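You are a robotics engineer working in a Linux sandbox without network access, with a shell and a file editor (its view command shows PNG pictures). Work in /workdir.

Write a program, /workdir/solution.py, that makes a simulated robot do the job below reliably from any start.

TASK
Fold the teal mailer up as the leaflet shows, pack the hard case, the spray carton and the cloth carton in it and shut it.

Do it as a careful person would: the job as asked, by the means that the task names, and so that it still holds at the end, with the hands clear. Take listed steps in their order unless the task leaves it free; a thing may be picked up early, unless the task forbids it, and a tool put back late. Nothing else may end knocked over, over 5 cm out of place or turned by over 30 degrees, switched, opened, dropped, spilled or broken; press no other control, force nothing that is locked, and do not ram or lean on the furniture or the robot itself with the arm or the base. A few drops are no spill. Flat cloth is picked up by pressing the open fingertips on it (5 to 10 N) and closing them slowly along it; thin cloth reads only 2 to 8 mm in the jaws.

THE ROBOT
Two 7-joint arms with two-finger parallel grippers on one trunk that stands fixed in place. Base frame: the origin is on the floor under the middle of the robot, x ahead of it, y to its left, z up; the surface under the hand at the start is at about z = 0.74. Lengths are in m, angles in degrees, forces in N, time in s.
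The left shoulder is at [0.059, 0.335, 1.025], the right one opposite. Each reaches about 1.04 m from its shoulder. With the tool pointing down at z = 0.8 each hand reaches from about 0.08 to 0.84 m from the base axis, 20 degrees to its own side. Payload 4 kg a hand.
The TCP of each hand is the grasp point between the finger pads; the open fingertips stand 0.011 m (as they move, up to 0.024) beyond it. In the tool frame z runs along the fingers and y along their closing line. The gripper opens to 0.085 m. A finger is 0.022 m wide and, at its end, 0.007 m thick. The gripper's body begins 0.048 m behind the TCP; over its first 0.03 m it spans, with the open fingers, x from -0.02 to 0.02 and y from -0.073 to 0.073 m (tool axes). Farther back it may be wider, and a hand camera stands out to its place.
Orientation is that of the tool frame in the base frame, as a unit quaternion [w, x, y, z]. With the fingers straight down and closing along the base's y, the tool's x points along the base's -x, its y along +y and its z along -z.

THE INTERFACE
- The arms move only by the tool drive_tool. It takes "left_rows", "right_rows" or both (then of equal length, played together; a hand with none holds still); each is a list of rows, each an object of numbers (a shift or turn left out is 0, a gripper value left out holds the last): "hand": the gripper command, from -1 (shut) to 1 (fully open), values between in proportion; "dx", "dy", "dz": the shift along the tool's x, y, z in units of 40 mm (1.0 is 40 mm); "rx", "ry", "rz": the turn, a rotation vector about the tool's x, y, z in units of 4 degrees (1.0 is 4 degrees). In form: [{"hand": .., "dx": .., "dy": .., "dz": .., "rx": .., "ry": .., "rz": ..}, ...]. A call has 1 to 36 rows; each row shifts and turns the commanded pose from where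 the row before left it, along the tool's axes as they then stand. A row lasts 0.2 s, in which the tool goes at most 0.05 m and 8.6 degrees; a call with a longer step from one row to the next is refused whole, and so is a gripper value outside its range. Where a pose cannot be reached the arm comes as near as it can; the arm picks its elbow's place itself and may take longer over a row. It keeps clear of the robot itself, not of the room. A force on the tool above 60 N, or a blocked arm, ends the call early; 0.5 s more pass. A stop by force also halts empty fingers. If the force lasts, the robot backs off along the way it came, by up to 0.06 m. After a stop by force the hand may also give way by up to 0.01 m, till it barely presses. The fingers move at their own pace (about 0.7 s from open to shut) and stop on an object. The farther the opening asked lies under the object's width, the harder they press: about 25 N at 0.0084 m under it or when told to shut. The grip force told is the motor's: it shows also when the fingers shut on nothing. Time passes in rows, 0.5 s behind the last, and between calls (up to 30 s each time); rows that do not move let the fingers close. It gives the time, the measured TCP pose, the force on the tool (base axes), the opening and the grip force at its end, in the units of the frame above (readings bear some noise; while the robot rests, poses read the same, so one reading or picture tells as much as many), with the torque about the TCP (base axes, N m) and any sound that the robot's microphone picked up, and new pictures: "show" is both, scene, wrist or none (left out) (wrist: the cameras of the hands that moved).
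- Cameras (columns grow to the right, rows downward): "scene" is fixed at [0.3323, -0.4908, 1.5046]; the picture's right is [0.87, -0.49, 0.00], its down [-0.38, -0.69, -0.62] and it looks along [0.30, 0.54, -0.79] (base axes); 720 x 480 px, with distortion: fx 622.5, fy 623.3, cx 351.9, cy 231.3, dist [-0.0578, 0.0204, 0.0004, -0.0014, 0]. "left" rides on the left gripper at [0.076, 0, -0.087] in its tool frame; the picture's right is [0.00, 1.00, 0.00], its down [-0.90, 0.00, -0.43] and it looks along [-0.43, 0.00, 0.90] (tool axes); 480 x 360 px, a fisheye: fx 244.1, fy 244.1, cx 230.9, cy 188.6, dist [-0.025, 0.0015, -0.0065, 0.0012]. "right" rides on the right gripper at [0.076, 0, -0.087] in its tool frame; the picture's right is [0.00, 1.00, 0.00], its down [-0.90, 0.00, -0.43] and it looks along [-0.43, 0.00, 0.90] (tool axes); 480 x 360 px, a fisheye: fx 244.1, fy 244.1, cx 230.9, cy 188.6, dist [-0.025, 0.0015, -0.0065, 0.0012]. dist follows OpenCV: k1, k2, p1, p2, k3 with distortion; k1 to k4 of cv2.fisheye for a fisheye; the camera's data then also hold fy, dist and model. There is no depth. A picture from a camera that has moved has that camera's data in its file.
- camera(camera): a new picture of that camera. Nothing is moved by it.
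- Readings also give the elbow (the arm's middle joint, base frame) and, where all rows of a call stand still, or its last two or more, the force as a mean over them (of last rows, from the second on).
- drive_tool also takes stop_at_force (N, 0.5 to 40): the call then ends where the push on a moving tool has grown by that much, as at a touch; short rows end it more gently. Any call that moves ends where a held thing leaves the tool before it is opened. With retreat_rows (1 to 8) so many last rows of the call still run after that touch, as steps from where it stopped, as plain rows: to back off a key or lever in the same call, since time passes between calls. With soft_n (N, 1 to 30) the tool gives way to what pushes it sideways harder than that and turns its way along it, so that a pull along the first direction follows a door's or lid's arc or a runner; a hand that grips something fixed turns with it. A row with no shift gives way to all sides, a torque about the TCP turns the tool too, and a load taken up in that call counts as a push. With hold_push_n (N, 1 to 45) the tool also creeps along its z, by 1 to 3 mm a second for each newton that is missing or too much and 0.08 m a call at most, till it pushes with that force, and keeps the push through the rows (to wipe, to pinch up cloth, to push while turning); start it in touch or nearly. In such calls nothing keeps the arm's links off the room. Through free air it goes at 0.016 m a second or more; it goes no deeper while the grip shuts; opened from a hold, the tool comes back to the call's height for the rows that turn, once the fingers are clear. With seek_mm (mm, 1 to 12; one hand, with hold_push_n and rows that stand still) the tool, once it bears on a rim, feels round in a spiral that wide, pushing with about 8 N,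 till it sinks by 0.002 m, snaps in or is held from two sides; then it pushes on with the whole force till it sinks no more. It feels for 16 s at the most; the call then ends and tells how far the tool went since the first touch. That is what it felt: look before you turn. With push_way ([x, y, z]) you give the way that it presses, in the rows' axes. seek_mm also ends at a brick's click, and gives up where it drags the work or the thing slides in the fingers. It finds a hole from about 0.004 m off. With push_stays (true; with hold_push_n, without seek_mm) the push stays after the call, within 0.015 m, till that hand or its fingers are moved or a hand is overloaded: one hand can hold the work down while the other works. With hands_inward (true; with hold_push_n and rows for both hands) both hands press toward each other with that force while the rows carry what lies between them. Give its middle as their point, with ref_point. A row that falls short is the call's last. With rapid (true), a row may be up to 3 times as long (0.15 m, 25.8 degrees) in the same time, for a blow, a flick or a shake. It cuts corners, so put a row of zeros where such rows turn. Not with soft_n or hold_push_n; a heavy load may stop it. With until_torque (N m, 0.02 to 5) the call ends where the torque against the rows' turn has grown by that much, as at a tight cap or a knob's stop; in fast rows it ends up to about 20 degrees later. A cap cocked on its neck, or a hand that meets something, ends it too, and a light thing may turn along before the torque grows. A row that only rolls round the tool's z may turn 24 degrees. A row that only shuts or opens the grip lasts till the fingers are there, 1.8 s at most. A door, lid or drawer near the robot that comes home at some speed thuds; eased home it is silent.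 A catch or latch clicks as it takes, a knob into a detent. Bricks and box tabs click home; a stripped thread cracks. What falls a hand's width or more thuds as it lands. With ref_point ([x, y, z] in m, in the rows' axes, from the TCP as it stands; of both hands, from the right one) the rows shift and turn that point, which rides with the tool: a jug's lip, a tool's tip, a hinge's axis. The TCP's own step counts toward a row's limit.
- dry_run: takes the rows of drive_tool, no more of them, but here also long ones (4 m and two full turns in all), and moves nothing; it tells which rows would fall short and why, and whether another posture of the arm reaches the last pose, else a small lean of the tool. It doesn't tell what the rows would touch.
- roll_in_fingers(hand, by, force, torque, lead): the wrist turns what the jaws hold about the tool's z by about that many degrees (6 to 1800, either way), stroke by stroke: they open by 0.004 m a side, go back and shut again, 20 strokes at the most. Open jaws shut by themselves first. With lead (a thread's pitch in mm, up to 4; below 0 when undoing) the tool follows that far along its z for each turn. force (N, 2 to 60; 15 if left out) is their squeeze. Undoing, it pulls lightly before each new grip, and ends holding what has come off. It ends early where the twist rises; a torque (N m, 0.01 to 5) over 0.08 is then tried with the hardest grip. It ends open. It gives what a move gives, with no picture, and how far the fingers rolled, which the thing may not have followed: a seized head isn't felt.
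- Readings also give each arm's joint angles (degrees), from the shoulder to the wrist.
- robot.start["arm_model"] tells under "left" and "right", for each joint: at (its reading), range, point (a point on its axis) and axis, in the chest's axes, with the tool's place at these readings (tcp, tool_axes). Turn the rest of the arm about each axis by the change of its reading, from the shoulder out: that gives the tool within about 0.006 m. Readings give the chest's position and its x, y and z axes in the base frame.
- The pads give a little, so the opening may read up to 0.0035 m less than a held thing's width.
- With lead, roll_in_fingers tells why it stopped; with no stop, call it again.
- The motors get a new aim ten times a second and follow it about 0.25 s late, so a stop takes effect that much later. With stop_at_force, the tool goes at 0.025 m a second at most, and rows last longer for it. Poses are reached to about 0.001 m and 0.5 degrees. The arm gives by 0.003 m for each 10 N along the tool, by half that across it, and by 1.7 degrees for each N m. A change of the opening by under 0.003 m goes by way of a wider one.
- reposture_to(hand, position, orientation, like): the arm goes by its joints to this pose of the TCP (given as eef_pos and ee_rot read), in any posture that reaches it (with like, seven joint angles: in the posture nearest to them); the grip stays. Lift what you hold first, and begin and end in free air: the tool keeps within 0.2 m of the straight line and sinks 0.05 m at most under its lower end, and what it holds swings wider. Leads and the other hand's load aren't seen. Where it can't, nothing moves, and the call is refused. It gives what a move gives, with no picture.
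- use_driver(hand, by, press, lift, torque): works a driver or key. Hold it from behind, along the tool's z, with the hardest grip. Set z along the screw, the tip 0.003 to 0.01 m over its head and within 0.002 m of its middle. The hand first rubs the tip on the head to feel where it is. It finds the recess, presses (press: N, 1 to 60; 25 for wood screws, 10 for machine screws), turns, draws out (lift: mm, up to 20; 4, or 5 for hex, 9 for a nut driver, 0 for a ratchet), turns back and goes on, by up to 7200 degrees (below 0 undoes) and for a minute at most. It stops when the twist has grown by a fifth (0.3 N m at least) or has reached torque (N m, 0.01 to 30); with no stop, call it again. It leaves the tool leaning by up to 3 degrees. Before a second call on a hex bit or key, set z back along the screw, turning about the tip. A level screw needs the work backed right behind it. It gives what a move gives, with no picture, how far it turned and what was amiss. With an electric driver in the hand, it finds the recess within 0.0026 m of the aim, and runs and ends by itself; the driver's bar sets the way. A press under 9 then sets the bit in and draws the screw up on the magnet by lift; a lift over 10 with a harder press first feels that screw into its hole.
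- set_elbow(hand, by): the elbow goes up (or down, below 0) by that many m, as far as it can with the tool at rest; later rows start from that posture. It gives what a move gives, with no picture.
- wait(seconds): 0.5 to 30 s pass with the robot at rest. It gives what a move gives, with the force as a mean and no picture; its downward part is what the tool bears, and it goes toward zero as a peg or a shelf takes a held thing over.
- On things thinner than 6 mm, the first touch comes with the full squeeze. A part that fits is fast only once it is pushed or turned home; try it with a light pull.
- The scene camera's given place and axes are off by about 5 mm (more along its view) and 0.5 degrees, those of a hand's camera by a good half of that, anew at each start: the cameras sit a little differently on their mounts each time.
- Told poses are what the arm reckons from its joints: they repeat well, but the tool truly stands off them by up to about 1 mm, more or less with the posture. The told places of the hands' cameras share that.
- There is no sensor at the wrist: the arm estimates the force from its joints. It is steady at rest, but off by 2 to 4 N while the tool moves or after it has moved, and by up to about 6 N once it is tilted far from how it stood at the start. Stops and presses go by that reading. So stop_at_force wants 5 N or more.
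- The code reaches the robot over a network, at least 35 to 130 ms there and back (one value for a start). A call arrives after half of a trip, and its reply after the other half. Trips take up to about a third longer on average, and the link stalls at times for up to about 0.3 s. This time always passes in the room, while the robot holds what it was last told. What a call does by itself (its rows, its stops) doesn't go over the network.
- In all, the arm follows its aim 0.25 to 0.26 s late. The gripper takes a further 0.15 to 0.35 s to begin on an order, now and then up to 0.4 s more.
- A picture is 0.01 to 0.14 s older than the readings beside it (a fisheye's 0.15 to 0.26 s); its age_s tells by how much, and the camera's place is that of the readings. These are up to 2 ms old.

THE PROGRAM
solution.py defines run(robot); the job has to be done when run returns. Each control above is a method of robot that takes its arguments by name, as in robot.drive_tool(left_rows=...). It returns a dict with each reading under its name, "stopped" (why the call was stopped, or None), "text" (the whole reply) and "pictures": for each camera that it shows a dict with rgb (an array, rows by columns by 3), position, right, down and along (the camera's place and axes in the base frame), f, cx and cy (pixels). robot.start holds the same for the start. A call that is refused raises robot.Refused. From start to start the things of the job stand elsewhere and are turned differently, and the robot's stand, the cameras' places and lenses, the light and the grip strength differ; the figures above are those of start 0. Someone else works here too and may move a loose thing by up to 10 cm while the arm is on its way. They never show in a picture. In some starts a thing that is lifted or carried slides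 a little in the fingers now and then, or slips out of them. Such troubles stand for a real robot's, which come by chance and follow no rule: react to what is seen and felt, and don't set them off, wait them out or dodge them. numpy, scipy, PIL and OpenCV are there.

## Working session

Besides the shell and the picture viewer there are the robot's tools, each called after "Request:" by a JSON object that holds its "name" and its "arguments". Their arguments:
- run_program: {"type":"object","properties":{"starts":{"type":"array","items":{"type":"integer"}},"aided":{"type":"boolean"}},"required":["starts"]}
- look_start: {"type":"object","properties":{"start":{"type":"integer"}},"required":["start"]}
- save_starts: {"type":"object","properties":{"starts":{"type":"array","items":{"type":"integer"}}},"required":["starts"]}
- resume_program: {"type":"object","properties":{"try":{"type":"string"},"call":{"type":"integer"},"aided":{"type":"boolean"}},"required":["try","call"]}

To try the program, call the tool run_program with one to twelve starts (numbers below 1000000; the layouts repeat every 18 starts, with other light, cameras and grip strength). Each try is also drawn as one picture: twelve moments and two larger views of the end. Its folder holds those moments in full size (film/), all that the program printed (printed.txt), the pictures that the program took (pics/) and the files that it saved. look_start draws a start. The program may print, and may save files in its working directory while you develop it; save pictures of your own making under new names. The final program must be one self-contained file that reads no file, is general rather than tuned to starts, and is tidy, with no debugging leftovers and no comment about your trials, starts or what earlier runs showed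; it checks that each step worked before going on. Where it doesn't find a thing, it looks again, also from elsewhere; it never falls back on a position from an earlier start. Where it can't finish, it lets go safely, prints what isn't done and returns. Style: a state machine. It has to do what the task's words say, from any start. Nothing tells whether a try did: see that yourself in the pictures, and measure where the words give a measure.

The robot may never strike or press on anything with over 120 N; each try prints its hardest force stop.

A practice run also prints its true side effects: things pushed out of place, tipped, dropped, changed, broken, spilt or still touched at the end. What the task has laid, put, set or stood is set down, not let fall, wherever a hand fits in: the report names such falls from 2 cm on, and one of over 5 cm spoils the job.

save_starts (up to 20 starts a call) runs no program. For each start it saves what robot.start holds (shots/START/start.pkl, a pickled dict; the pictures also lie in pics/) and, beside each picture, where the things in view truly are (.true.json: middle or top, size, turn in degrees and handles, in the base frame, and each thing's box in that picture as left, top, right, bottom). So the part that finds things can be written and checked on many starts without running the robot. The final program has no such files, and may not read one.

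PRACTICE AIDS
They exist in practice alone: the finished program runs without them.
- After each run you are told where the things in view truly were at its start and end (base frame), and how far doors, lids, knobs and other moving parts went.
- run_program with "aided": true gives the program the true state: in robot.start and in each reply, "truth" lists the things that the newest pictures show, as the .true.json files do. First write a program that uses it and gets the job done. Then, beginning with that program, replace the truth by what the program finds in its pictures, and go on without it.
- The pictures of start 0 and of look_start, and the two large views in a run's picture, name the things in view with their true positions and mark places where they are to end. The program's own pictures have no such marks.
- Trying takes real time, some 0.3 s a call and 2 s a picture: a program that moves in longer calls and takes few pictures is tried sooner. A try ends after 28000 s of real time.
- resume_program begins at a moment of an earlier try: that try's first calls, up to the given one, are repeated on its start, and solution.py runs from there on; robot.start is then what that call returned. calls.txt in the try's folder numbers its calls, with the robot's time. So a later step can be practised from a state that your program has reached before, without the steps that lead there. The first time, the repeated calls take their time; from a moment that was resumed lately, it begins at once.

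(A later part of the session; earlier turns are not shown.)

```bash
cd /workdir && cat src/p1_model.py src/p2_sight.py
```

```text
# ---------------------------------------------------------------- shapes

Panel = namedtuple("Panel", "parent hinge outward outline")


def make_panels():
    """The flat blank: each panel's parent, a point on its crease, the way it leaves it, and its outline."""
    def both(half):
        return half + [(-u, v) for u, v in reversed(half)]
    panels = {
        "floor": Panel(None, (0, 0), (0, 1), both([(103.2, -56.5), (103.2, 56.5)])),
        "front wall": Panel("floor", (0, -56.5), (0, -1),
                            both([(4, -109), (9, -113), (11, -119.2), (100, -119.2), (100, -56.5)])),
        "back wall": Panel("floor", (0, 56.5), (0, 1), both([(100, 56.5), (100, 119.5)])),
        "lid": Panel("back wall", (0, 119.5), (0, 1), both([(92.2, 119.5), (92.2, 229.1)])),
        "tuck flap": Panel("lid", (0, 229.1), (0, 1), both([(86.3, 229.1), (86.3, 267), (79.5, 280), (66, 285.4)]))}
    for hand, s in SIDE.items():
        for name, parent, outline in (
                ("front ear", "front wall", [(100, -117), (125, -116), (151.2, -101.5), (151.2, -60), (100, -60)]),
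                ("back ear", "back wall", [(100, 60), (151.2, 60), (151.2, 101.5), (125, 116), (100, 117)]),
                ("lid wing", "lid", [(92.2, 121), (106, 125.5), (120, 135.5), (135, 153), (144.7, 169),
                                     (144.7, 203), (92.2, 222)]),
                ("outer wall", "floor", [(103.2, -57.4), (166.2, -57.4), (166.2, 57.4), (103.2, 57.4)]),
                ("wall top", hand + " outer wall", [(166.2, -53.4), (173.2, -53.4), (173.2, 53.4), (166.2, 53.4)]),
                ("inner wall", hand + " wall top", [(173.2, -53.4), (233.3, -50.3), (233.3, 50.3), (173.2, 53.4)])):
            panels[hand + " " + name] = Panel(parent, (s * outline[0][0], 0), (s, 0),
                                              [(s * u, v) for u, v in outline][::s])
    return panels


def make_chart():
    """The flat blank at a pixel for each mm, with each panel's number on it and -1 beside it."""
    chart = np.full((600, 600), -1, np.int16)
    for i, panel in enumerate(PANELS.values()):
        cv2.fillPoly(chart, [np.round(np.add(panel.outline, 300)).astype(np.int32)], i)
    return chart


def panel_at(flat):
    u, v = np.clip(np.round(flat[..., :2] + 300), 0, 599).astype(int).T
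    return CHART[v, u].T


def make_rim():
    """Points round all the panels: their panel's number, their flat place and the way out of the panel."""
    rim = []
    for i, panel in enumerate(PANELS.values()):
        corners = np.c_[panel.outline, np.zeros(len(panel.outline))]
        for a, b in zip(corners, np.roll(corners, -1, 0)):
            count = int(np.linalg.norm(b - a) / 7) + 1
            rim += [(i, a + (b - a) * (k + 0.5) / count, np.cross(unit(b - a), EZ)) for k in range(count)]
    return map(np.array, zip(*rim))


PANELS = make_panels()
CHART = make_chart()
RIM_PANEL, RIM, RIM_OUT = make_rim()
RIM_CUT = panel_at(RIM + 4 * RIM_OUT) < 0
POSE = ("x", "y", "yaw")


def panel_places(shape):
    """The turns and shifts that take each panel's flat (u, v, 0) into the base frame.

    A shape maps x, y and yaw to the floor's pose, and each panel's name to the angle it is folded by.
    """
    places = {None: (turn(EZ, shape["yaw"]), np.array([shape["x"], shape["y"], TABLE + 1.5]))}
    for name, panel in PANELS.items():
        R, t = places[panel.parent]
        fold = turn([panel.outward[1], -panel.outward[0], 0], shape.get(name, 0.0))
        hinge = np.array([*panel.hinge, 0.0])
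        places[name] = R @ fold, t + R @ (hinge - fold @ hinge)
    return [np.array(part) for part in zip(*(places[name] for name in PANELS))]


def block(*ranges, count=2):
    """Points that fill a box."""
    return np.stack(np.meshgrid(*(np.linspace(*ends, count) for ends in ranges)), -1).reshape(-1, len(ranges))


def hand_parts(gap):
    """Convex parts of a hand in its tool frame: two fingers, their links, the palm, and last the wrist."""
    tip = fingertip(gap)
    finger = block((-12, 12), (gap / 2 - 1, gap / 2 + 16), (tip - 45, tip + 1))
    links = np.r_[block((-14, 14), (gap / 2 - 1, gap / 2 + 32), (tip - 55, tip - 44)),
                  block((-19, 19), (0, 66), (-70, -58))]
    return [finger, finger * [1, -1, 1], links, links * [1, -1, 1], block((-20, 20), (-38, 38), (-80, -47)),
            block((-56, 104), (-48, 48), (-330, -78), count=4)]


# Size; whether it is gripped end to end, and how deep; its place in the box and its underside's height when let go.
Item = namedtuple("Item", "size lengthwise depth place")
ITEMS = {"hard case": Item((155, 52, 34), False, 15, (0, 3, 6)),
         "spray carton": Item((85, 28, 22), False, 8, (37, -21, 18)),
         "cloth carton": Item((66, 38, 18), True, 7, (-43, -23, 17))}
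CASE, SPRAY, CLOTH = ITEMS
MAILER = "mailer"


# ---------------------------------------------------------------- sight

class View:
    """A picture from a hand's camera, in colours that make the table white."""

    def __init__(self, hand, picture, poses, mount):
        self.hand, self.lens, self.mount = hand, picture, mount
        self.centre = 1000 * np.array(picture["position"])
        self.axes = np.array([picture[key] for key in ("right", "down", "along")])
        rgb = cv2.GaussianBlur(np.asarray(picture["rgb"], np.float32), (0, 0), 0.7)
        clear = np.zeros(rgb.shape[:2], np.uint8)
        cv2.circle(clear, (int(picture["cx"]), int(picture["cy"])), int(0.97 * picture["f"]), 1, -1)
        for owner, pose in poses.items():
            for part in hand_parts(pose.gap)[:5 if owner == hand else 6]:
                points = pose.p + part @ pose.R.T
                points = points[(points - self.centre) @ self.axes[2] > 0]
                if len(points) > 2:
                    cv2.fillConvexPoly(clear, cv2.convexHull(self.pixels(points).astype(np.int32)), 0)
        self.clear = clear.astype(np.float32)
        grey = (clear > 0) & (np.ptp(rgb, axis=2) < 0.3 * rgb.max(2))
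        grey &= rgb[..., 1] > 0.5 * np.percentile(rgb[grey, 1], 97)
        rgb /= np.median(rgb[grey], axis=0)
        r, g, b = rgb.transpose(2, 0, 1)
        self.light, self.chroma = g.copy(), g - r
        self.tint = {MAILER: np.clip(5 * (np.minimum(g, b) - r) / (g + 0.08) - 0.7, 0, 1)}
        light, share = (cv2.blur(np.float32(grey * layer), (61, 61)) + 1e-3 for layer in (g, 1))
        self.bare = np.float32((np.ptp(rgb, axis=2) < 0.13) & (g > 0.75 * light / share) & grey)
        # Closing takes the print off the things.
        r, g, b = cv2.morphologyEx(rgb, cv2.MORPH_CLOSE, np.ones((5, 5))).transpose(2, 0, 1)
        self.tint[CASE] = np.clip(6 * np.minimum(r - g, 2 * (g - b)) / (r + 0.08) - 1, 0, 1)
        self.tint[CLOTH] = np.clip(6 * (r - g - 3 * np.maximum(g - b, 0)) / (r + 0.08), 0, 1)
        white = np.minimum(r, b) * (1 - self.tint[CLOTH] ** 2)
        self.tint[SPRAY] = np.clip(5 * (white * share / light - 0.95), 0, 1)
        self.tint_in_box = {**self.tint, SPRAY: np.clip(2.5 * (white - 0.25), 0, 1)}

    def pixels(self, points):
        local = (points - self.centre) @ self.axes.T - self.mount[:3]
        local = local + np.cross(local, np.radians(self.mount[3:]))
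        aside = np.linalg.norm(local[..., :2], axis=-1, keepdims=True) + 1e-9
        angle = np.minimum(np.arctan2(aside, local[..., 2:]), 1.6)
        angle = angle * np.polyval([*self.lens["dist"][::-1], 1], angle ** 2)
        return local[..., :2] / aside * angle * [self.lens["f"], self.lens["fy"]] + [self.lens["cx"], self.lens["cy"]]

    def sample(self, layer, pixels):
        """The layer's values at a grid of pixels; NaN where the view is not clear."""
        pixels = pixels.astype(np.float32)
        clear = cv2.remap(self.clear, pixels, None, cv2.INTER_LINEAR)
        return np.where(clear > 0.99, cv2.remap(layer, pixels, None, cv2.INTER_LINEAR), np.nan)

    def rim(self, places, out=0.0):
        """The panels' rim points, on the faces that are turned to this camera."""
        R, t = (part[RIM_PANEL] for part in places)
        points = np.einsum("nij,nj->ni", R, RIM + out * RIM_OUT) + t
        return points + 1.5 * R[:, :, 2] * np.sign(((self.centre - points) * R[:, :, 2]).sum(1))[:, None]

    def silhouette(self, places):
        pixels, mask = np.round(8 * self.pixels(self.rim(places))).astype(np.int32), np.zeros_like(self.clear)
        for i in range(len(PANELS)):
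            cv2.fillPoly(mask, [pixels[RIM_PANEL == i]], 1, shift=3)
        return mask

    def edges(self, places, reach):
        """Seeks where the teal ends near each rim point in view. Returns their numbers, normals and found pixels."""
        points = self.rim(places)
        pixels = self.pixels(points)
        R, t = places
        along = self.pixels(points + np.einsum("nij,nj->ni", R[RIM_PANEL], np.cross(EZ, RIM_OUT))) - pixels
        normal = unit(along[:, ::-1] * [1, -1] + 1e-9)
        normal *= np.sign(((self.pixels(self.rim(places, 1.0)) - pixels) * normal).sum(1))[:, None]
        mask = cv2.morphologyEx(self.silhouette(places), cv2.MORPH_CLOSE, np.ones((5, 5)))
        ladder = self.sample(mask, pixels[:, None] + np.array([-3, 3, 6])[:, None] * normal[:, None])
        outermost = (ladder[:, 0] > 0.9) & (ladder[:, 1:].sum(1) < 0.1)
        # Against other panels, a rim shows only by its brown cut edge.
        ray = self.centre - points
        facing = (np.einsum("nij,nj->ni", R[RIM_PANEL], RIM_OUT) * ray).sum(1) / (ray ** 2).sum(1)
        start, way = (points - t[:, None]) @ R, ray @ R
        share = -start[..., 2] / (way[..., 2] + 1e-9)
        hit = panel_at(start + share[..., None] * way) == np.arange(len(R))[:, None]
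        hidden = (hit & (share > 0.015) & (share < 1)).any(0)
        index = np.flatnonzero(~hidden & (outermost | RIM_CUT & (ladder.sum(1) > 2.9) & (facing * self.lens["f"] > 0.6)))
        if not len(index):
            return index, normal[index], pixels[index]
        steps = np.arange(-reach - 1, reach + 1.1, 0.5)
        grid = pixels[index, None] + steps[:, None] * normal[index, None]
        chroma, teal = self.sample(self.chroma, grid), self.sample(self.tint[MAILER], grid - 1.5 * normal[index, None])
        fall = np.nan_to_num((chroma[:, :-4] - chroma[:, 4:]) * (teal[:, :-4] > 0.5))
        best = np.argmax((fall * (1 - 0.5 * (steps[2:-2] / reach) ** 2))[:, 1:-1], axis=1) + 1
        before, peak, after = (fall[np.arange(len(index)), best + k] for k in (-1, 0, 1))
        shift = steps[2:-2][best] + np.clip(0.25 * (before - after) / np.minimum(before + after - 2 * peak, -1e-6), -0.5, 0.5)
        clear = np.isfinite(chroma[:, np.abs(steps) < 4]).all(1)
        index, shift = index[clear], np.where(peak > 0.04, shift, 1000)[clear]
        return index, normal[index], pixels[index] + shift[:, None] * normal[index]


def plan_view(views, layer, xs, ys, height):
    """The views' mean of a layer on a level grid at this height over the table, and where any of them sees it."""
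    grid = np.stack(np.meshgrid(xs, ys, [TABLE + height], indexing="ij"), -1)[:, :, 0]
    values = np.array([view.sample(layer(view), view.pixels(grid)) for view in views])
    weights = np.isfinite(values) * [unit(view.centre - grid)[..., 2] ** 6 for view in views]
    total = weights.sum(0)
    return ((np.nan_to_num(values) * weights).sum(0) / (total + 1e-12)).astype(np.float32), total > 0


def find_edge(views, xs, ys, axis):
    """Where along that axis of the grid a straight edge of the table runs across it."""
    light, seen = plan_view(views, lambda view: view.light, xs, ys, 0)
    slope = ndimage.gaussian_filter1d(np.where(seen, light, np.nan), 2, axis, order=1)
    strength = np.abs(np.ma.median(np.ma.masked_invalid(slope), 1 - axis)) * (np.isfinite(slope).sum(1 - axis) > 25)
    return float((xs, ys)[axis][strength.argmax()])


def find_blank(views):
    """The flat blank's rough pose."""
    xs, ys = np.arange(-100, 1150, 6), np.arange(-650, 800, 6)
    teal, seen = plan_view(views, lambda view: view.tint[MAILER], xs, ys, 3)
    grid = np.stack(np.meshgrid(*[np.arange(-300, 301, 6)] * 2, [0], indexing="ij"), -1)[:, :, 0]
    found = []
    for yaw in range(-180, 180, 4):
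        stencil = (panel_at(grid @ turn(EZ, yaw)) >= 0).astype(np.float32)
        _, score, _, (j, i) = cv2.minMaxLoc(cv2.matchTemplate((2 * teal - 1) * seen, stencil, cv2.TM_CCORR))
        found.append((score / stencil.sum(), xs[i + 50], ys[j + 50], yaw))
    score, *pose = max(found)
    if score < 0.4:
        raise Setback("the mailer is not in sight")
    return dict(zip(POSE, map(float, pose)))


def search(views, shape, ranges):
    """Tries each of these entries of the shape over its range in turn, for the best cover of the teal seen."""
    def misfit(trial):
        places = panel_places(trial)
        return sum((view.silhouette(places) * view.clear * (0.4 - view.tint[MAILER])).sum() for view in views)
    for key, values in ranges:
        guess = shape.get(key, 0.0)
        shape = min(({**shape, key: float(value)} for value in (guess, *values)),
                    key=lambda trial: misfit(trial) + 0.3 * abs(trial[key] - guess))
    return shape


def fit(views, shape, doubts, reaches=(20, 12, 7, 4, 3), mounts=()):
    """Refines the shape's entries named in doubts (and these camera mounts) on the edges seen.

    Returns the shape and the share of its edges that are seen where it has them.
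    """
    keys, guess, mounted = list(doubts), dict(shape), np.array(mounts)
    doubt = np.array([*doubts.values(), *[3, 3, 3, 0.4, 0.4, 0.4] * len(mounts)], float)

    def places_at(change):
        shape.update({key: guess.get(key, 0.0) + by for key, by in zip(keys, change)})
        for i, mount in enumerate(mounts):
            mount[:] = mounted[i] + change[len(keys) + 6 * i:][:6]
        return panel_places(shape)

    def misses(change):
        places = places_at(change)
        return np.concatenate([((view.pixels(view.rim(places)[index]) - found) * normal).sum(1)
                               for view, (index, normal, found) in zip(views, edges)])
    shape, change = dict(shape), np.zeros(len(doubt))
    for reach in reaches:
        edges = [view.edges(places_at(change), reach) for view in views]
        first = misses(change)
        slopes = np.array([misses(change + nudge) - first for nudge in 0.01 * np.eye(len(doubt))]).T / 0.01
        step = np.zeros(len(doubt))
        for width in reach / np.array([2, 3, 4, 5, 5]):
            weighted = slopes.T * 0.25 / (1 + ((first + slopes @ step) / width) ** 2) ** 2
            step = -np.linalg.solve(weighted @ slopes + np.diag(doubt ** -2), weighted @ first + change / doubt ** 2)
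        change += step
    last = np.abs(misses(change))
    return shape, (last < 1.2).sum() / (len(last) + 10)


def match_item(views, name, in_box, xs, ys, yaws):
    """The best place on this grid for the thing's top face: how clearly it stands out, x, y and yaw."""
    size, pitch = ITEMS[name].size, xs[1] - xs[0]
    half = int((np.hypot(*size[:2]) / 2 + 10) / pitch)
    wide = [axis[0] + pitch * np.arange(-half, len(axis) + half) for axis in (xs, ys)]
    tint, seen = plan_view(views, lambda view: (view.tint_in_box if in_box else view.tint)[name], *wide,
                           3 * in_box + size[2] * (0.7 if name == CASE else 1))
    tint = tint[tuple(ndimage.distance_transform_edt(~seen, return_distances=False, return_indices=True))]
    grid = pitch * np.stack(np.meshgrid(*[np.arange(-half, half + 1)] * 2, [0], indexing="ij"), -1)[:, :, 0]
    found = []
    for yaw in yaws:
        flat = (grid @ turn(EZ, yaw))[..., :2]

        def mean(middle, extent):
            stencil = np.clip((np.divide(extent, 2) - np.abs(flat - middle)) / pitch + 0.5, 0, 1).prod(-1)
            return cv2.matchTemplate(tint, (stencil / stencil.sum()).astype(np.float32), cv2.TM_CCORR)
        sides = [mean((s * (size[0] / 2 + 4), 0), (8, size[1])) for s in (-1, 1)]
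        sides += [mean((0, s * (size[1] / 2 + 4)), (size[0], 8)) for s in (-1, 1)]
        _, score, _, (j, i) = cv2.minMaxLoc((np.clip(mean(0, size[:2]) - np.array(sides), 0, None).prod(0)) ** 0.25)
        found.append((score, float(xs[i]), float(ys[j]), float(yaw)))
    return max(found)


def find_item(views, name, x_range, y_range, in_box=False):
    """The thing's x, y and yaw, if it is seen within these ranges."""
    score, x, y, yaw = match_item(views, name, in_box, np.arange(*x_range, 3), np.arange(*y_range, 3), range(0, 180, 8))
    near = np.arange(-7.0, 8.0)
    find_item.score = score  #D
    return np.array(match_item(views, name, in_box, x + near, y + near, yaw + near)[1:]) if score > 0.36 else None
```

```bash
cd /workdir && cat src/p3_moves.py
```

```text
# ---------------------------------------------------------------- the work place

GRID = np.stack(np.meshgrid(np.arange(150.0, 950, 5), np.arange(-600.0, 700, 5), [TABLE], indexing="ij"), -1)[:, :, 0]
OVERHANG = 42.0


def footprint(name, pose, margin=0.0):
    return (np.abs(Frame(*pose).local(GRID)) <= np.divide(ITEMS[name].size, 2) + margin).all(-1)


def distance_to(cells):
    return 5 * ndimage.distance_transform_edt(~cells)


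class Bench:
    """What is known of the table, the mailer and the things, and the looks that keep it true."""

    def __init__(self, robot):
        self.arms = Arms(robot)
        self.mounts = {hand: np.zeros(6) for hand in HANDS}
        self.shape = dict.fromkeys(PANELS, 0.0)
        self.items, self.views = {}, []
        self.edge = self.middle = self.room = self.holder = None

    @property
    def pose(self):
        return np.array([self.shape[key] for key in POSE])

    def frame(self, hand="right"):
        """The mailer's frame, mirrored so that u points to that hand's side."""
        return Frame(*self.pose, SIDE[hand])

    def snap(self, aims):
        """Takes the hands to these aims and returns what their cameras see there."""
        arms = self.arms
        arms.move({hand: [aim, PAUSE] for hand, aim in aims.items()}, show="wrist")
        poses = {hand: arms.measured(hand) for hand in HANDS}
        return [View(hand, arms.reply["pictures"][hand], poses, self.mounts[hand]) for hand in aims]

    def snap_from(self, aims):
        """As snap, for aims that may want another posture."""
        for hand, aim in aims.items():
            if self.arms.plan(hand, aim)[1]:
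                self.arms.repose(hand, aim)
        return self.snap(aims)

    def overview(self, shift=0.0):
        """Views of the whole table, with the cameras turned two ways."""
        return [view for u, v, R in ((230, 0, attitude(180)), (190, -30, attitude(90, 15, -90)))
                for view in self.snap_from({hand: Frame(500, 50, -90, SIDE[hand]).aim((u + shift, v - shift, 320), R)
                                            for hand in HANDS})]

    def look(self, doubts=(), sought=(), lost=False):
        """Looks at the mailer with the free hands and brings its shape up to date.

        The folds in doubts are known within that many degrees; those in sought may be anywhere in that range.
        """
        x, y = np.clip(self.pose[:2], [430, self.middle - 120], [560, self.middle + 20])
        self.views = self.snap_from({hand: Frame(x, y, -90, SIDE[hand]).aim((170, -105, 250), attitude(90, 26, -90))
                                     for hand in HANDS if hand != self.holder})
        ranges = [(name, np.arange(*ends, 5)) for name, ends in dict(sought).items()]
        doubts = {"x": 6, "y": 6, "yaw": 2, **dict.fromkeys(list(PANELS)[1:], 1.5), "back wall": 6, "front wall": 5,
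                  **dict.fromkeys(dict(sought), 8), **dict(doubts)}
        shape, quality = fit(self.views, search(self.views, self.shape, 2 * ranges), doubts)
        if quality < 0.6 or lost:
            anywhere = [(key, self.shape[key] + np.linspace(-far, far, 25)) for key, far in zip(POSE, (120, 120, 36))]
            other = fit(self.views, search(self.views, self.shape, 3 * (anywhere + ranges)), doubts)
            shape, quality = max((shape, quality), other, key=lambda found: found[1])
        shape, quality = self.compare(shape, quality, doubts, ranges)  #D
        if quality < 0.4:
            raise Setback("the mailer does not look as it should")
        self.shape = shape

    def spot_items(self, views, names=ITEMS):
        """Notes where on the table these things are seen. Tells whether all of them are."""
        found = {name: find_item(views, name, (self.edge, self.edge + 450), (self.middle - 500, self.middle + 440))
                 for name in names}
        self.items.update({name: pose for name, pose in found.items() if pose is not None})
        return all(pose is not None for pose in found.values())

    def packed(self, name):
        """The thing's u, v and turn in the box at the last look, if it is seen there."""
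        x, y, yaw = self.pose
        pose = find_item(self.views, name, (x - 45, x + 46), (y - 78, y + 79), in_box=True)
        if pose is None:
            return None
        self.items[name] = pose
        return np.array([*self.frame().local((*pose[:2], TABLE))[:2], wrap(pose[2] - yaw, 180)])

    def map_room(self, views):
        """Notes how far each spot of the table is from whatever is no part of the job."""
        bare, _ = plan_view(views, lambda view: np.maximum(view.bare, view.tint[MAILER]), GRID[:, 0, 0], GRID[0, :, 1], 0)
        free = np.any([bare > 0.5, GRID[..., 0] < self.edge + 10, *(footprint(*it, 25) for it in self.items.items())], 0)
        self.room = distance_to(ndimage.binary_opening(~free, np.ones((3, 3))) | (GRID[..., 1] > self.middle + 415))

    def route(self):
        """Poses that take the flat blank to the table's edge, turning it where there is room for that."""
        here = self.pose
        poses = [here, (self.edge + 119 - OVERHANG, self.middle, here[2] + wrap(-90 - here[2]))]
        if abs(poses[1][2] - here[2]) > 8:
            x, y = np.clip(460, self.edge + 80, self.edge + 205), self.middle - 20
            poses[1:1] = [(x + 42 * sin(yaw), y - 42 * cos(yaw), yaw) for yaw in (here[2], *span(here[2], poses[1][2], 4))]
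        return np.array(poses)

    def work_area(self):
        """The cells that the blank will sweep, and those that the folding needs."""
        route, x, y = self.route(), GRID[..., 0], GRID[..., 1] - self.middle
        poses = [pose for a, b in zip(route, route[1:]) for pose in np.linspace(a, b, 2 + int(np.linalg.norm(b - a) / 12))]
        swept = np.any([panel_at(Frame(*pose).local(GRID)) >= 0 for pose in poses], 0)
        return (distance_to(swept) < 14) | (y < 245) & ((x < 600) & (y > -332) | (np.abs(x - 505) < 25) & (y > -375))

    def parking(self, hand, name, area):
        """The nearest free place for the thing outside that area."""
        yaw = 0 if ITEMS[name].lengthwise else 90
        extent = np.abs(turn(EZ, yaw) @ ITEMS[name].size)[:2] + 24
        blocked = ndimage.maximum_filter(area | (GRID[..., 0] < self.edge + 5), (extent / 5).astype(int))
        away = {other: np.linalg.norm(GRID[..., :2] - pose[:2], axis=-1) for other, pose in self.items.items()}
        reach = np.linalg.norm((GRID - shoulder(hand))[..., :2], axis=-1)
        free = np.all([~blocked, self.room > 62, reach > 275, reach < 660, GRID[..., 0] < self.edge + 360,
                       *(away[other] > 100 for other in away if other != name)], 0)
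        if not free.any():
            raise Setback("there is no free place for the " + name)
        return (*GRID[free][np.argmin(away[name][free]), :2], yaw)


# ---------------------------------------------------------------- folding

TIP_CORNERS = np.array([(x, s * y, z) for x in (-11, 11) for s in (-1, 1) for y, z in ((7, 0), (15, -8))], float)


def on_face(frame, spot, outward, R, pace=SLOW):
    """The aim at which the shut fingers' foremost corner touches a face at that spot."""
    corners = TIP_CORNERS @ R.T
    return frame.aim(np.asarray(spot) - corners[np.argmin(corners @ outward)], R, pace=pace)


def wall_face(end, angle, u, r):
    """A spot on the outside of the front (end -1) or back (end 1) wall, and the outward direction there."""
    outward = np.array([0, end * sin(angle), -cos(angle)])
    return np.array([u, end * (56.5 + r * cos(angle)), 1.5 + r * sin(angle)]) + 1.5 * outward, outward


def side_spot(angle, r=130.0):
    """A spot r from the floor on the outside of the side, with the outer wall at this angle."""
    return np.array([103.2, 0, 1.5]) + turn(EY, -angle) @ [r, 0, -1.5]


def lid_spot(angle, r, off=0.0):
    """A spot r from the lid's crease and `off` outside its middle plane, with the lid folded by this angle."""
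    return np.array([0, 56.5 - r * sin(angle) + off * cos(angle), 64.5 + r * cos(angle) + off * sin(angle)])


class Folder(Bench):
    """The moves that fold the mailer."""

    def cage(self, route):
        """For each hand, the inside corner of the blank and the attitude that suit this route best."""
        def best(hand, sign):
            options = []
            for camera in range(0, 360, 90):
                R = attitude(camera)
                corner = sign * ([151.6, 57.9, 0] + np.abs(R @ [11, 7.5, 0])) + 0.4 * EZ
                aims = [Frame(*pose).aim(corner, R) for pose in (*route[::6], route[-1])]
                cost, posture = self.arms.plan(hand, *aims)
                sideways = max(abs(aim.R[1, 0]) for aim in aims)
                options.append((cost + 30 * bool(posture) + 20 * sideways, corner, R))
            return min(options, key=lambda option: option[0])
        middle, pairs = (route[0, 2] + route[-1, 2]) / 2, []
        for sign in np.array([[1, 1, 0], [1, -1, 0]]):
            leftward = sin(middle + bearing(sign * [158, 69, 0]))
            if abs(leftward) > 0.38:
                grips = {hand: best(hand, -SIDE[hand] * np.sign(leftward) * sign) for hand in HANDS}
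                pairs.append((sum(grip[0] for grip in grips.values()) - 400 * abs(leftward), grips))
        return {hand: grip[1:] for hand, grip in min(pairs, key=lambda pair: pair[0])[1].items()}

    def slide(self, route):
        """Cages the flat blank by two opposite inside corners and takes it through these poses.

        Returns the hands' views at the end, or none if the blank was not where the route begins.
        """
        here, there, paths = Frame(*route[0]), Frame(*route[-1]), {}
        for hand, (corner, R) in self.cage(route).items():
            beside = corner + np.sign(corner) * [12, 12, 0]
            carry = [Frame(*pose).aim(corner, R, pace=SLOW) for pose in route[1:]]
            paths[hand] = [here.aim(beside + 15 * EZ, R), here.aim(beside, R, pace=CREEP), PAUSE,
                           here.aim(corner, R, pace=CREEP), *carry, PAUSE, PAUSE,
                           there.aim(beside, R, pace=CREEP), there.aim(beside + 130 * EZ, R)]
            self.arms.repose(hand, here.aim(beside + 90 * EZ, R), *carry[::6], carry[-1])
        still = dict.fromkeys(HANDS, PAUSE)
        shape, quality = fit(self.snap(still), self.shape, {"x": 6, "y": 6, "yaw": 2})
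        print("hover q%.2f" % quality, np.round([shape[k] - self.shape[k] for k in POSE], 1))  #D
        if quality < 0.4 or np.hypot(shape["x"] - route[0, 0], shape["y"] - route[0, 1]) > 7:
            return []
        self.arms.move(paths)
        self.shape.update(zip(POSE, (*route[-1, :2], wrap(route[-1, 2]))))
        return self.snap(still)

    def press(self, hand, u, v, lean, gap=0.0, toward=0.0):
        """Aims that pin the card at (u, v), counted toward that hand's side, to the table."""
        frame, R = self.frame(hand), attitude(0, lean, toward)
        return [frame.aim((u, v, w), R, gap, pace, at=(11, 0)) for w, pace in ((70, FAST), (12, BRISK), (-11, CREEP))]

    def lift_off(self, hand, by=80.0):
        return [self.arms.shifted(hand, 20 * EZ, pace=SLOW), self.arms.shifted(hand, by * EZ)]

    def raise_back(self):
        """Tips the blank over the table's edge to get a finger under the tuck flap, and creases the back wall."""
        arms, left, right = self.arms, self.frame("left"), self.frame("right")
        depth = 0.36 * (self.edge + 109 - self.pose[0]) - 2
        tip = [left.aim((-25, -116, w), attitude(0), pace=pace) for w, pace in ((120, FAST), (10, BRISK), (-depth, 3))]
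        hold = self.press("left", 40, -28, 10)

        def under(angle, depth=25.0):
            R = attitude(90 + angle, np.interp(angle, [20, 70], [70, 50]))
            return right.aim(wall_face(1, angle, 85, 197)[0] + R @ [0, 0, depth], R, 85.0, BRISK, at=(0, 42.5))
        beside, sweep = under(18, -20), [under(angle) for angle in span(18, 95, 7)]
        arms.repose("left", tip[0], *hold)
        arms.repose("right", beside._replace(p=beside.p + 50 * EZ), *sweep[::3])
        arms.move({"left": tip[1:], "right": [beside]})
        self.note("tipped", "right")  #D
        arms.go("right", under(18))
        arms.go("left", tip[1]._replace(pace=3), *hold)
        self.note("held", "right")  #D
        arms.go("right", *sweep, *[PAUSE] * 8, *sweep[:2:-1], under(38), under(38, -25))
        self.note("back free", "left")  #D
        arms.go("left", *self.lift_off("left"))

    def set_back(self):
        """Folds the back wall far over, so that it springs back to upright."""
        arms, right = self.arms, self.frame("right")
        lift, push = attitude(180, 45), attitude(180, 20)

        def under(angle, u=67.0):
            spot = wall_face(1, angle, u, 203)[0] + [0, 13 * sin(angle), -18 - 15 * cos(angle)]
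            return right.aim(spot, lift, pace=BRISK)

        def over(angle, pace=SLOW):
            return on_face(right, *wall_face(1, angle, -40, 56), push, pace)
        leaning = [on_face(right, *wall_face(1, angle, 67, 195), lift, BRISK) for angle in span(84, 124, 7)]
        hold = self.press("left", 205, 0, 10, 85.0)
        arms.repose("left", offset(hold[0], 60 * EZ), *hold)
        arms.repose("right", offset(under(30, 170), 70 * EZ), under(30, 115), under(84), over(130), over(160))
        arms.move({"left": hold, "right": [under(30, 115), under(30)]})
        arms.go("right", *map(under, span(30, 84, 7)), *leaning)
        arms.go("right", over(128, BRISK), over(143), over(170, 3))
        arms.wait(6)
        arms.go("right", over(177, 3))
        arms.wait(12)
        self.note("back deep", "left")  #D
        arms.go("right", over(150), over(130), *leaning[::-1], under(80), under(70))
        arms.go("right", arms.shifted("right", right.axes @ [130, 0, 0]))
        arms.go("left", *self.lift_off("left"))

    def front_grip(self, hand, angle, gap, pace=SLOW):
        """The aim at which that hand has the front wall, standing at this angle, between its pads."""
        R = turn(EX, 90 - angle) @ attitude(90 + 90 * SIDE[hand], np.interp(angle, [55, 90], [0, 18]))
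        spot, outward = wall_face(-1, angle, 52, 37)
        return self.frame(hand).aim(spot - 1.5 * outward, R, gap, pace)

    def raise_front(self):
        """Lifts the overhanging front wall and keeps hold of it."""
        arms, left, right = self.arms, self.frame("left"), self.frame("right")
        R = attitude(180, 37, -90)

        def under(angle, depth=12.0, below=0.0):
            return right.aim(wall_face(-1, angle, 52, 62.5)[0] + R @ [0, -below, depth], R, 30.0, SLOW, at=(0, -15))
        start = under(0, 12, 5)
        beside = offset(start, right.axes @ [0, -12, 0], BRISK)
        path = [right.aim((52, -135, 70), attitude(180, 15, -90), 30.0), offset(beside, 35 * EZ, BRISK),
                beside, start, *map(under, span(0, 53, 6)), under(53, 25.5)]
        upright = [self.front_grip("right", angle, 0.0) for angle in span(53, 90, 8)]
        hold = self.press("left", 55, 0, 25, toward=40)
< truncated lines 275-308 >
...d, angle, 40.0)
        self.arms.go(hand, *[self.front_grip(hand, step, 0.0) for step in span(90, angle, 8)], Aim(gap=40.0),
                     offset(loose, -50 * loose.R[:, 2], BRISK),
                     self.frame(hand).aim((190, -70, 170), attitude(90 + 90 * SIDE[hand], 15)))

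    def carry(self, x, y):
        """Takes the held mailer to another place and pins it to the table there."""
        arms, hand = self.arms, self.holder
        held = self.frame().local(arms.aim[hand].p)
        self.shape.update(x=x, y=y, yaw=-90.0)
        grip = self.front_grip(hand, 90, 0.0)
        grip = grip._replace(p=np.r_[self.frame().point(held)[:2], grip.p[2]])
        arms.go(hand, Aim(np.r_[arms.aim[hand].p[:2], grip.p[2] + 15], pace=SLOW), offset(grip, 15 * EZ, BRISK))
        self.check_grip(hand)
        arms.go(hand, grip, offset(grip, -6 * EZ, CREEP))

    def fold_flap(self, hand, end, hinge, height, reach, first, last):
        """Pushes a flap with an upright crease round and far over, so that it springs back to square."""
        arms, frame = self.arms, self.frame(hand)

        def behind(angle, out=0.0, up=0.0, pace=SLOW):
            outward, r = np.array([sin(angle), end * cos(angle), 0]), reach + out
            spot = np.array([hinge + r * cos(angle), end * (56.5 - r * sin(angle)), height + up]) + 1.5 * outward
            toward = np.interp(angle, [-40, 0, 150], [25, 0, -45] if end > 0 else [0, 0, 20])
            return on_face(frame, spot, outward, attitude(toward, 40 if end > 0 else 30, toward), pace)
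        above, sweep = behind(first, 8, 50, FAST), [behind(angle) for angle in span(first, last, 18)]
        clear = frame.aim((200, 0, height + 72), attitude(0, 30))
        arms.repose(hand, clear, above, *sweep[::3], sweep[-1])
        arms.go(hand, offset(above, frame.axes @ [70, 0, 0]), above, behind(first), *sweep)
        arms.wait(8)
        self.note("flap held", hand, OTHER[hand])  #D
        arms.go(hand, *map(behind, span(last, 60, 18)), behind(60, 8, 62, BRISK), clear)
        self.note("flap free", hand, OTHER[hand])  #D

    def raise_side(self, hand):
        """Gets a finger under the side's free end and creases the outer wall."""
        arms, frame, holder = self.arms, self.frame(hand), OTHER[hand]

        def under(angle, depth=12.0, pace=SLOW):
            R = attitude(90, 90 - np.clip(angle, 55, 80))
            return frame.aim(side_spot(angle) + R @ [0, 0, depth], R, 30.0, pace, at=(0, 15))
        beside = offset(under(7), frame.axes @ [18, 0, 0], BRISK)
        up = [under(angle) for angle in span(9, 88, 5)]
        back = [*[under(angle, pace=BRISK) for angle in span(88, 35, 10)], under(35, -25, BRISK)]
        arms.repose(hand, offset(beside, frame.axes @ [-20, 0, 110]), beside, *up, *back)
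        arms.go(hand, offset(beside, 40 * EZ, BRISK), beside)
        down = arms.aim[holder]
        arms.go(holder, arms.shifted(holder, 35 * EZ, pace=CREEP))
        arms.go(hand, under(7))
        arms.move({hand: [under(9)], holder: [down._replace(pace=CREEP)]})
        arms.go(hand, *up, *back, offset(back[-1], 30 * EZ))
        self.note("side raised", hand, holder)  #D

    def square_back(self, hand, angle):
        """Brings the back wall up to this angle, by a light push on the lid's wing."""
        frame, R = self.frame(hand), attitude(90, 30)
        path = [frame.aim((u, v, 130), R, 0.0, pace, at=(-11, 0)) for u, v, pace in
                ((200, 100, FAST), (122, 100, BRISK), (122, 72, SLOW), (122, 58 + 128 * cos(angle), 3))]
        self.arms.go(hand, *path, PAUSE, *path[-2::-1])
        self.note("squared", hand, OTHER[hand])  #D

    def astride(self, hand, gap, w, lean=0, pace=CREEP):
        """The aim with one finger outside the upright side wall, the other inside, and their tips at height w."""
        R = turn(EY, lean) @ attitude(90, 33, -90)
        return self.frame(hand).aim([104.7 - gap * cos(lean), 3, w], R, gap, pace, at=(-11, -gap / 2))

    def roll_side(self, hand):
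        """Aims that stand the side up and roll its inner wall over the ears."""
        frame, R = self.frame(hand), turn(EY, 20) @ attitude(90, 33, -90)

        def at_rim(angle, off=0.0):
            return frame.aim(side_spot(angle) + R @ [0, off, 16], R, 60.0, BRISK, at=(0, -43))

        def over(angle):
            spot = [103.2 - 52 * sin(angle), 0, 64.5 + 52 * cos(angle) + 1.5 * sin(angle)]
            return frame.aim(spot, R, 60.0, SLOW, at=(-11, -30 - 9 * cos(angle)))
        return [at_rim(33, 5), *map(at_rim, span(33, 80, 7)), *map(over, [0, *span(0, 90, 12)])]

    def cradle_side(self, hand):
        """Aims that stand a side up again that has been rolled and has sprung open."""
        def under(angle):
            R, gap = turn(EY, 74 - 0.6 * angle) @ attitude(90, 33, -90), np.interp(angle, [60, 90], [85, 60])
            return self.frame(hand).aim(side_spot(angle, 46), R, gap, SLOW, at=(-11, gap / 2))
        return [under(angle) for angle in span(30, 90, 10)]

    def latch(self, hand, up):
        """After the aims `up`, squeezes the side and eases it till its tabs drop in. Tells whether they clicked."""
        arms, frame, astride = self.arms, self.frame(hand), partial(self.astride, hand)
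        down = [astride(52, 55, 15), astride(46, 42, 8), astride(38, 36, 4), astride(32, 22), astride(32, 12)]
        home = astride(10.5, 12)
        away = [Aim(gap=32.0), astride(32, 36, pace=SLOW), astride(32, 74, pace=BRISK),
                frame.aim((190, -40, 130), attitude(90, 10, -90), 32.0)]
        arms.repose(hand, offset(up[0], -60 * up[0].R[:, 2]), *up, *down, *away, offset(away[-1], 140 * EZ))
        arms.go(hand, *up)
        self.note("up", hand, OTHER[hand])  #D
        arms.go(hand, *down, *[PAUSE] * 8)
        self.note("down", hand)  #D
        clicks = arms.heard.count("click")
        arms.go(hand, astride(22, 12), astride(16, 12), home._replace(gap=5.0), PAUSE,
                *[Aim(gap=gap) for gap in span(5, 13, 1)], PAUSE)
        for gap in (9.8, 9.2, 10.4, 8.6):
            self.note("squeezed", hand)  #D
            if arms.heard.count("click") > clicks:
                break
            # The tabs hover: with the wall over the slots, the palm drives them in.
            arms.go(hand, Aim(gap=gap), PAUSE, arms.shifted(hand, -20 * EZ, pace=3), *[PAUSE] * 8)
            self.note("pecked", hand)  #D
            arms.go(hand, home._replace(gap=gap), Aim(gap=14.0))
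        arms.go(hand, *away)
        return arms.heard.count("click") > clicks

    def crease_lid(self):
        """Takes the tuck flap and bends it forward and the lid back, out of the way for packing."""
        arms, right = self.arms, self.frame("right")

        def grip(share, gap=0.0, pace=SLOW):
            lid, flap = -70 * share, 55 * share
            spot = lid_spot(lid, 109.6) + 24 * np.array([0, -sin(flap), cos(flap)]) + 22 * EX
            return right.aim(spot, turn(EX, flap) @ attitude(180, 14), gap, pace)
        sweep, start = [grip(share) for share in span(0, 1, 0.1)], grip(0, 60.0, BRISK)
        arms.repose("right", offset(start, right.axes @ [60, 0, 70]), start, *sweep[::3])
        arms.go("right", offset(start, 55 * EZ), start, PAUSE, grip(0, pace=3), *[PAUSE] * 4)
        self.note("tuck pinched", "right")  #D
        arms.go("right", *sweep, *[PAUSE] * 5)
        self.note("tuck bent", "right", "scene")  #D
        loose = grip(0.56, 60.0)
        arms.go("right", *map(grip, span(1, 0.56, 0.1)), Aim(gap=60.0), offset(loose, -55 * loose.R[:, 2], BRISK))
        self.note("tuck free", "right", "scene")  #D
        arms.go("right", right.aim((200, 0, 230), attitude(180)))


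# ---------------------------------------------------------------- packing

class Packer(Folder):
    """The moves that carry the things and shut the box."""

    def steady(self, hand):
        """Pins the box by the top of that hand's side wall, clear of the opening."""
        frame, R = self.frame(hand), attitude(0, 25)
        path = [frame.aim((u, -5, w), R, 0.0, pace, at=(-11, 0))
                for u, w, pace in ((150, 150, FAST), (99, 90, BRISK), (99, 76, SLOW), (99, 62, CREEP))]
        self.arms.repose(hand, *path)
        self.arms.go(hand, *path[1:], PAUSE)

    def unsteady(self, hand):
        self.arms.go(hand, *self.lift_off(hand, 30), self.frame(hand).aim((220, 0, 180), attitude(0, 10)))

    def grips(self, hand, name, place):
        """The aims that grip the thing where it lies and hold it at the place, the ways round that suit the arm."""
        item = ITEMS[name]
        width = item.size[0 if item.lengthwise else 1]
        R = attitude(90, 12, -90) if item.lengthwise else attitude(0)

        def ways(x, y, yaw):
            return [Frame(x, y, yaw + half).aim((0, 0, item.size[2] - item.depth), R, width, SLOW) for half in (0, 180)]

        def crowding(aim):
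            leftmost = (aim.p + np.concatenate(hand_parts(width)) @ aim.R.T)[:, 1].max()
            i, j = ((aim.p + 80 * aim.R[:, 0] - GRID[0, 0])[:2] / 5).astype(int)
            cramped = hand == "right" and self.room[min(i, len(GRID) - 1), j] < 20
            return 20 * max(0, leftmost + 5 - self.arms.wall) + 150 * cramped

        def cost(pair):
            here, there = pair
            return (self.arms.plan(hand, offset(here, 110 * EZ), here, offset(there, 90 * EZ))[0]
                    + crowding(here) + crowding(there) + 0.2 * np.linalg.norm(spin(here.R, there.R)))
        return min(((here, there) for here in ways(*self.items[name]) for there in ways(*place)[:2 - item.lengthwise]),
                   key=cost)

    def pick(self, hand, name, place, in_box=False):
        """Has a close look at the thing and grips it. Returns the aim that holds it at the place."""
        arms = self.arms
        for _ in range(4):
            here, there = self.grips(hand, name, place)
            wide = min(85.0, here.gap + (8 if in_box else 28))
            hover = offset(here, 130 * EZ - 45 * here.R[:, 0] * [1, 1, 0])._replace(gap=wide)
            arms.repose(hand, hover, here, offset(there, 90 * EZ), there)
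            x, y, yaw = self.items[name]
            seen = find_item(self.snap({hand: PAUSE}), name, (x - 120, x + 120), (y - 120, y + 120), in_box)
            if seen is None:
                raise Setback("the %s is not where it was" % name)
            self.items[name], twist = seen, wrap(seen[2] - yaw, 180)
            self.tell(name)  #D
            if np.hypot(seen[0] - x, seen[1] - y) < 12 and abs(twist) < 12:
                break
        else:
            raise Setback("the %s does not lie still" % name)
        here = Aim(here.p + [seen[0] - x, seen[1] - y, 3 * in_box], turn(EZ, twist) @ here.R, wide, CREEP)
        arms.go(hand, offset(here, 80 * EZ), offset(here, 30 * EZ, BRISK))
        if not arms.go(hand, here, stop_at_force=12):
            raise Setback("the fingers met something on their way to the " + name)
        arms.go(hand, Aim(gap=there.gap - 9), PAUSE)
        if abs(arms.measured(hand).gap - there.gap + 1) > 3.5:
            raise Setback("the %s is not in the fingers" % name)
        arms.carrying = hand, here._replace(gap=there.gap - 9)
        return there._replace(gap=there.gap - 9)

    def put(self, hand, aim, height, *via):
        """Carries the thing at this height to the aim and lowers it. Returns how far above the aim it came to rest."""
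        arms = self.arms
        level = arms.carrying[1].p[2] + height
        arms.go(hand, arms.shifted(hand, 10 * EZ, pace=SLOW), Aim(np.r_[arms.aim[hand].p[:2], level], pace=BRISK),
                *[aim._replace(p=np.r_[p[:2], level], pace=BRISK) for p in (*via, aim.p)])
        arms.go(hand, aim._replace(pace=CREEP), stop_at_force=8)
        return arms.aim[hand].p[2] - aim.p[2]

    def release_item(self, hand):
        self.arms.carrying = None
        self.arms.go(hand, Aim(gap=self.arms.measured(hand).gap + 4), PAUSE, *self.lift_off(hand, 90))

    def push_back(self, hand):
        """Squares the case up against the back wall, with two fingers."""
        frame, R = self.frame(hand), attitude(90, 3, -90)
        path = [frame.aim((0, v, w), R, 70.0, pace) for v, w, pace in ((-45, 110, FAST), (-36, 70, BRISK), (-36, 22, SLOW))]
        push = frame.aim((0, 3, 20), attitude(90, 20, -90), 70.0, CREEP, at=(11, 0))
        self.arms.repose(hand, *path, push)
        self.arms.go(hand, *path[1:], push, PAUSE)
        self.note("pushed", hand)  #D
        self.arms.go(hand, offset(push, frame.axes @ [0, -6, 5], SLOW), offset(push, frame.axes @ [0, -30, 100], BRISK))

    def close_lid(self):
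        """Brings the lid over with one finger, while the other curls the tuck flap in behind the front wall."""
        arms, right = self.arms, self.frame("right")

        def behind(lid, r, lean, gap=85.0, pace=SLOW, beyond=0.0):
            R = turn(EX, -lean) @ attitude(0, 14)
            return right.aim(lid_spot(lid, r, 1.5) + 15 * EX + beyond * R[:, 2], R, gap, pace, at=(11, -gap / 2))

        def curl(lid, flap, r, reach, pace=CREEP):
            rear = lid_spot(lid, r, 1.5)
            front = lid_spot(lid, 109.6) + lid_spot(lid + flap, reach, 1.5) - lid_spot(0, 0)
            return behind(lid, r, -bearing((rear - front)[1:]), np.linalg.norm(rear - front), pace)

        def hook(lid):
            return behind(lid, 109.6, 18, beyond=16)
        first = offset(hook(-45), right.axes @ [0, 10, 0], BRISK)
        sweep = [hook(lid) for lid in span(-45, 20, 8)]
        arms.repose("right", offset(first, 100 * EZ), first, *sweep[::3], curl(66, 108, 72, 28))
        arms.go("right", Aim(gap=85.0), first, *sweep)
        self.note("lid 20", "right")  #D
        arms.go("right", behind(30, 88, 22), behind(42, 82, 18), PAUSE)
        self.note("lid 42", "right")  #D
        arms.go("right", curl(44, 70, 78, 32), curl(46, 90, 75, 30), curl(48, 112, 72, 30), *[PAUSE] * 4)
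        self.note("curled", "right")  #D
        arms.go("right", curl(58, 112, 72, 29), curl(64, 111, 72, 28), curl(70, 107, 72, 26), PAUSE)
        self.note("entered", "right")  #D
        arms.go("right", behind(74, 76, 0, 60.0, CREEP), behind(80, 80, 0, 70.0, CREEP), PAUSE)
        self.note("lid 80", "right")  #D
        arms.go("right", behind(90, 84, -8, 70.0, CREEP), behind(94, 84, -8, 70.0, 3), PAUSE)
        self.note("down", "right")  #D

    def square_front(self):
        """Pushes the front wall up against the tuck flap, while the other hand holds the lid down."""
        frame, R = self.frame("left"), attitude(0, 30)
        path = [frame.aim((u, v, w), R, 0.0, pace, at=(0, -7)) for u, v, w, pace in
                ((110, -90, 110, FAST), (60, -85, 56, BRISK), (60, -70, 56, SLOW), (60, -57, 56, 3))]
        self.arms.go("left", *self.lift_off("left", 40), *path)
        self.arms.wait(8)
        self.note("front pushed", "left")  #D
        self.arms.go("left", *path[-2::-1], frame.aim((200, -90, 170), R))
```

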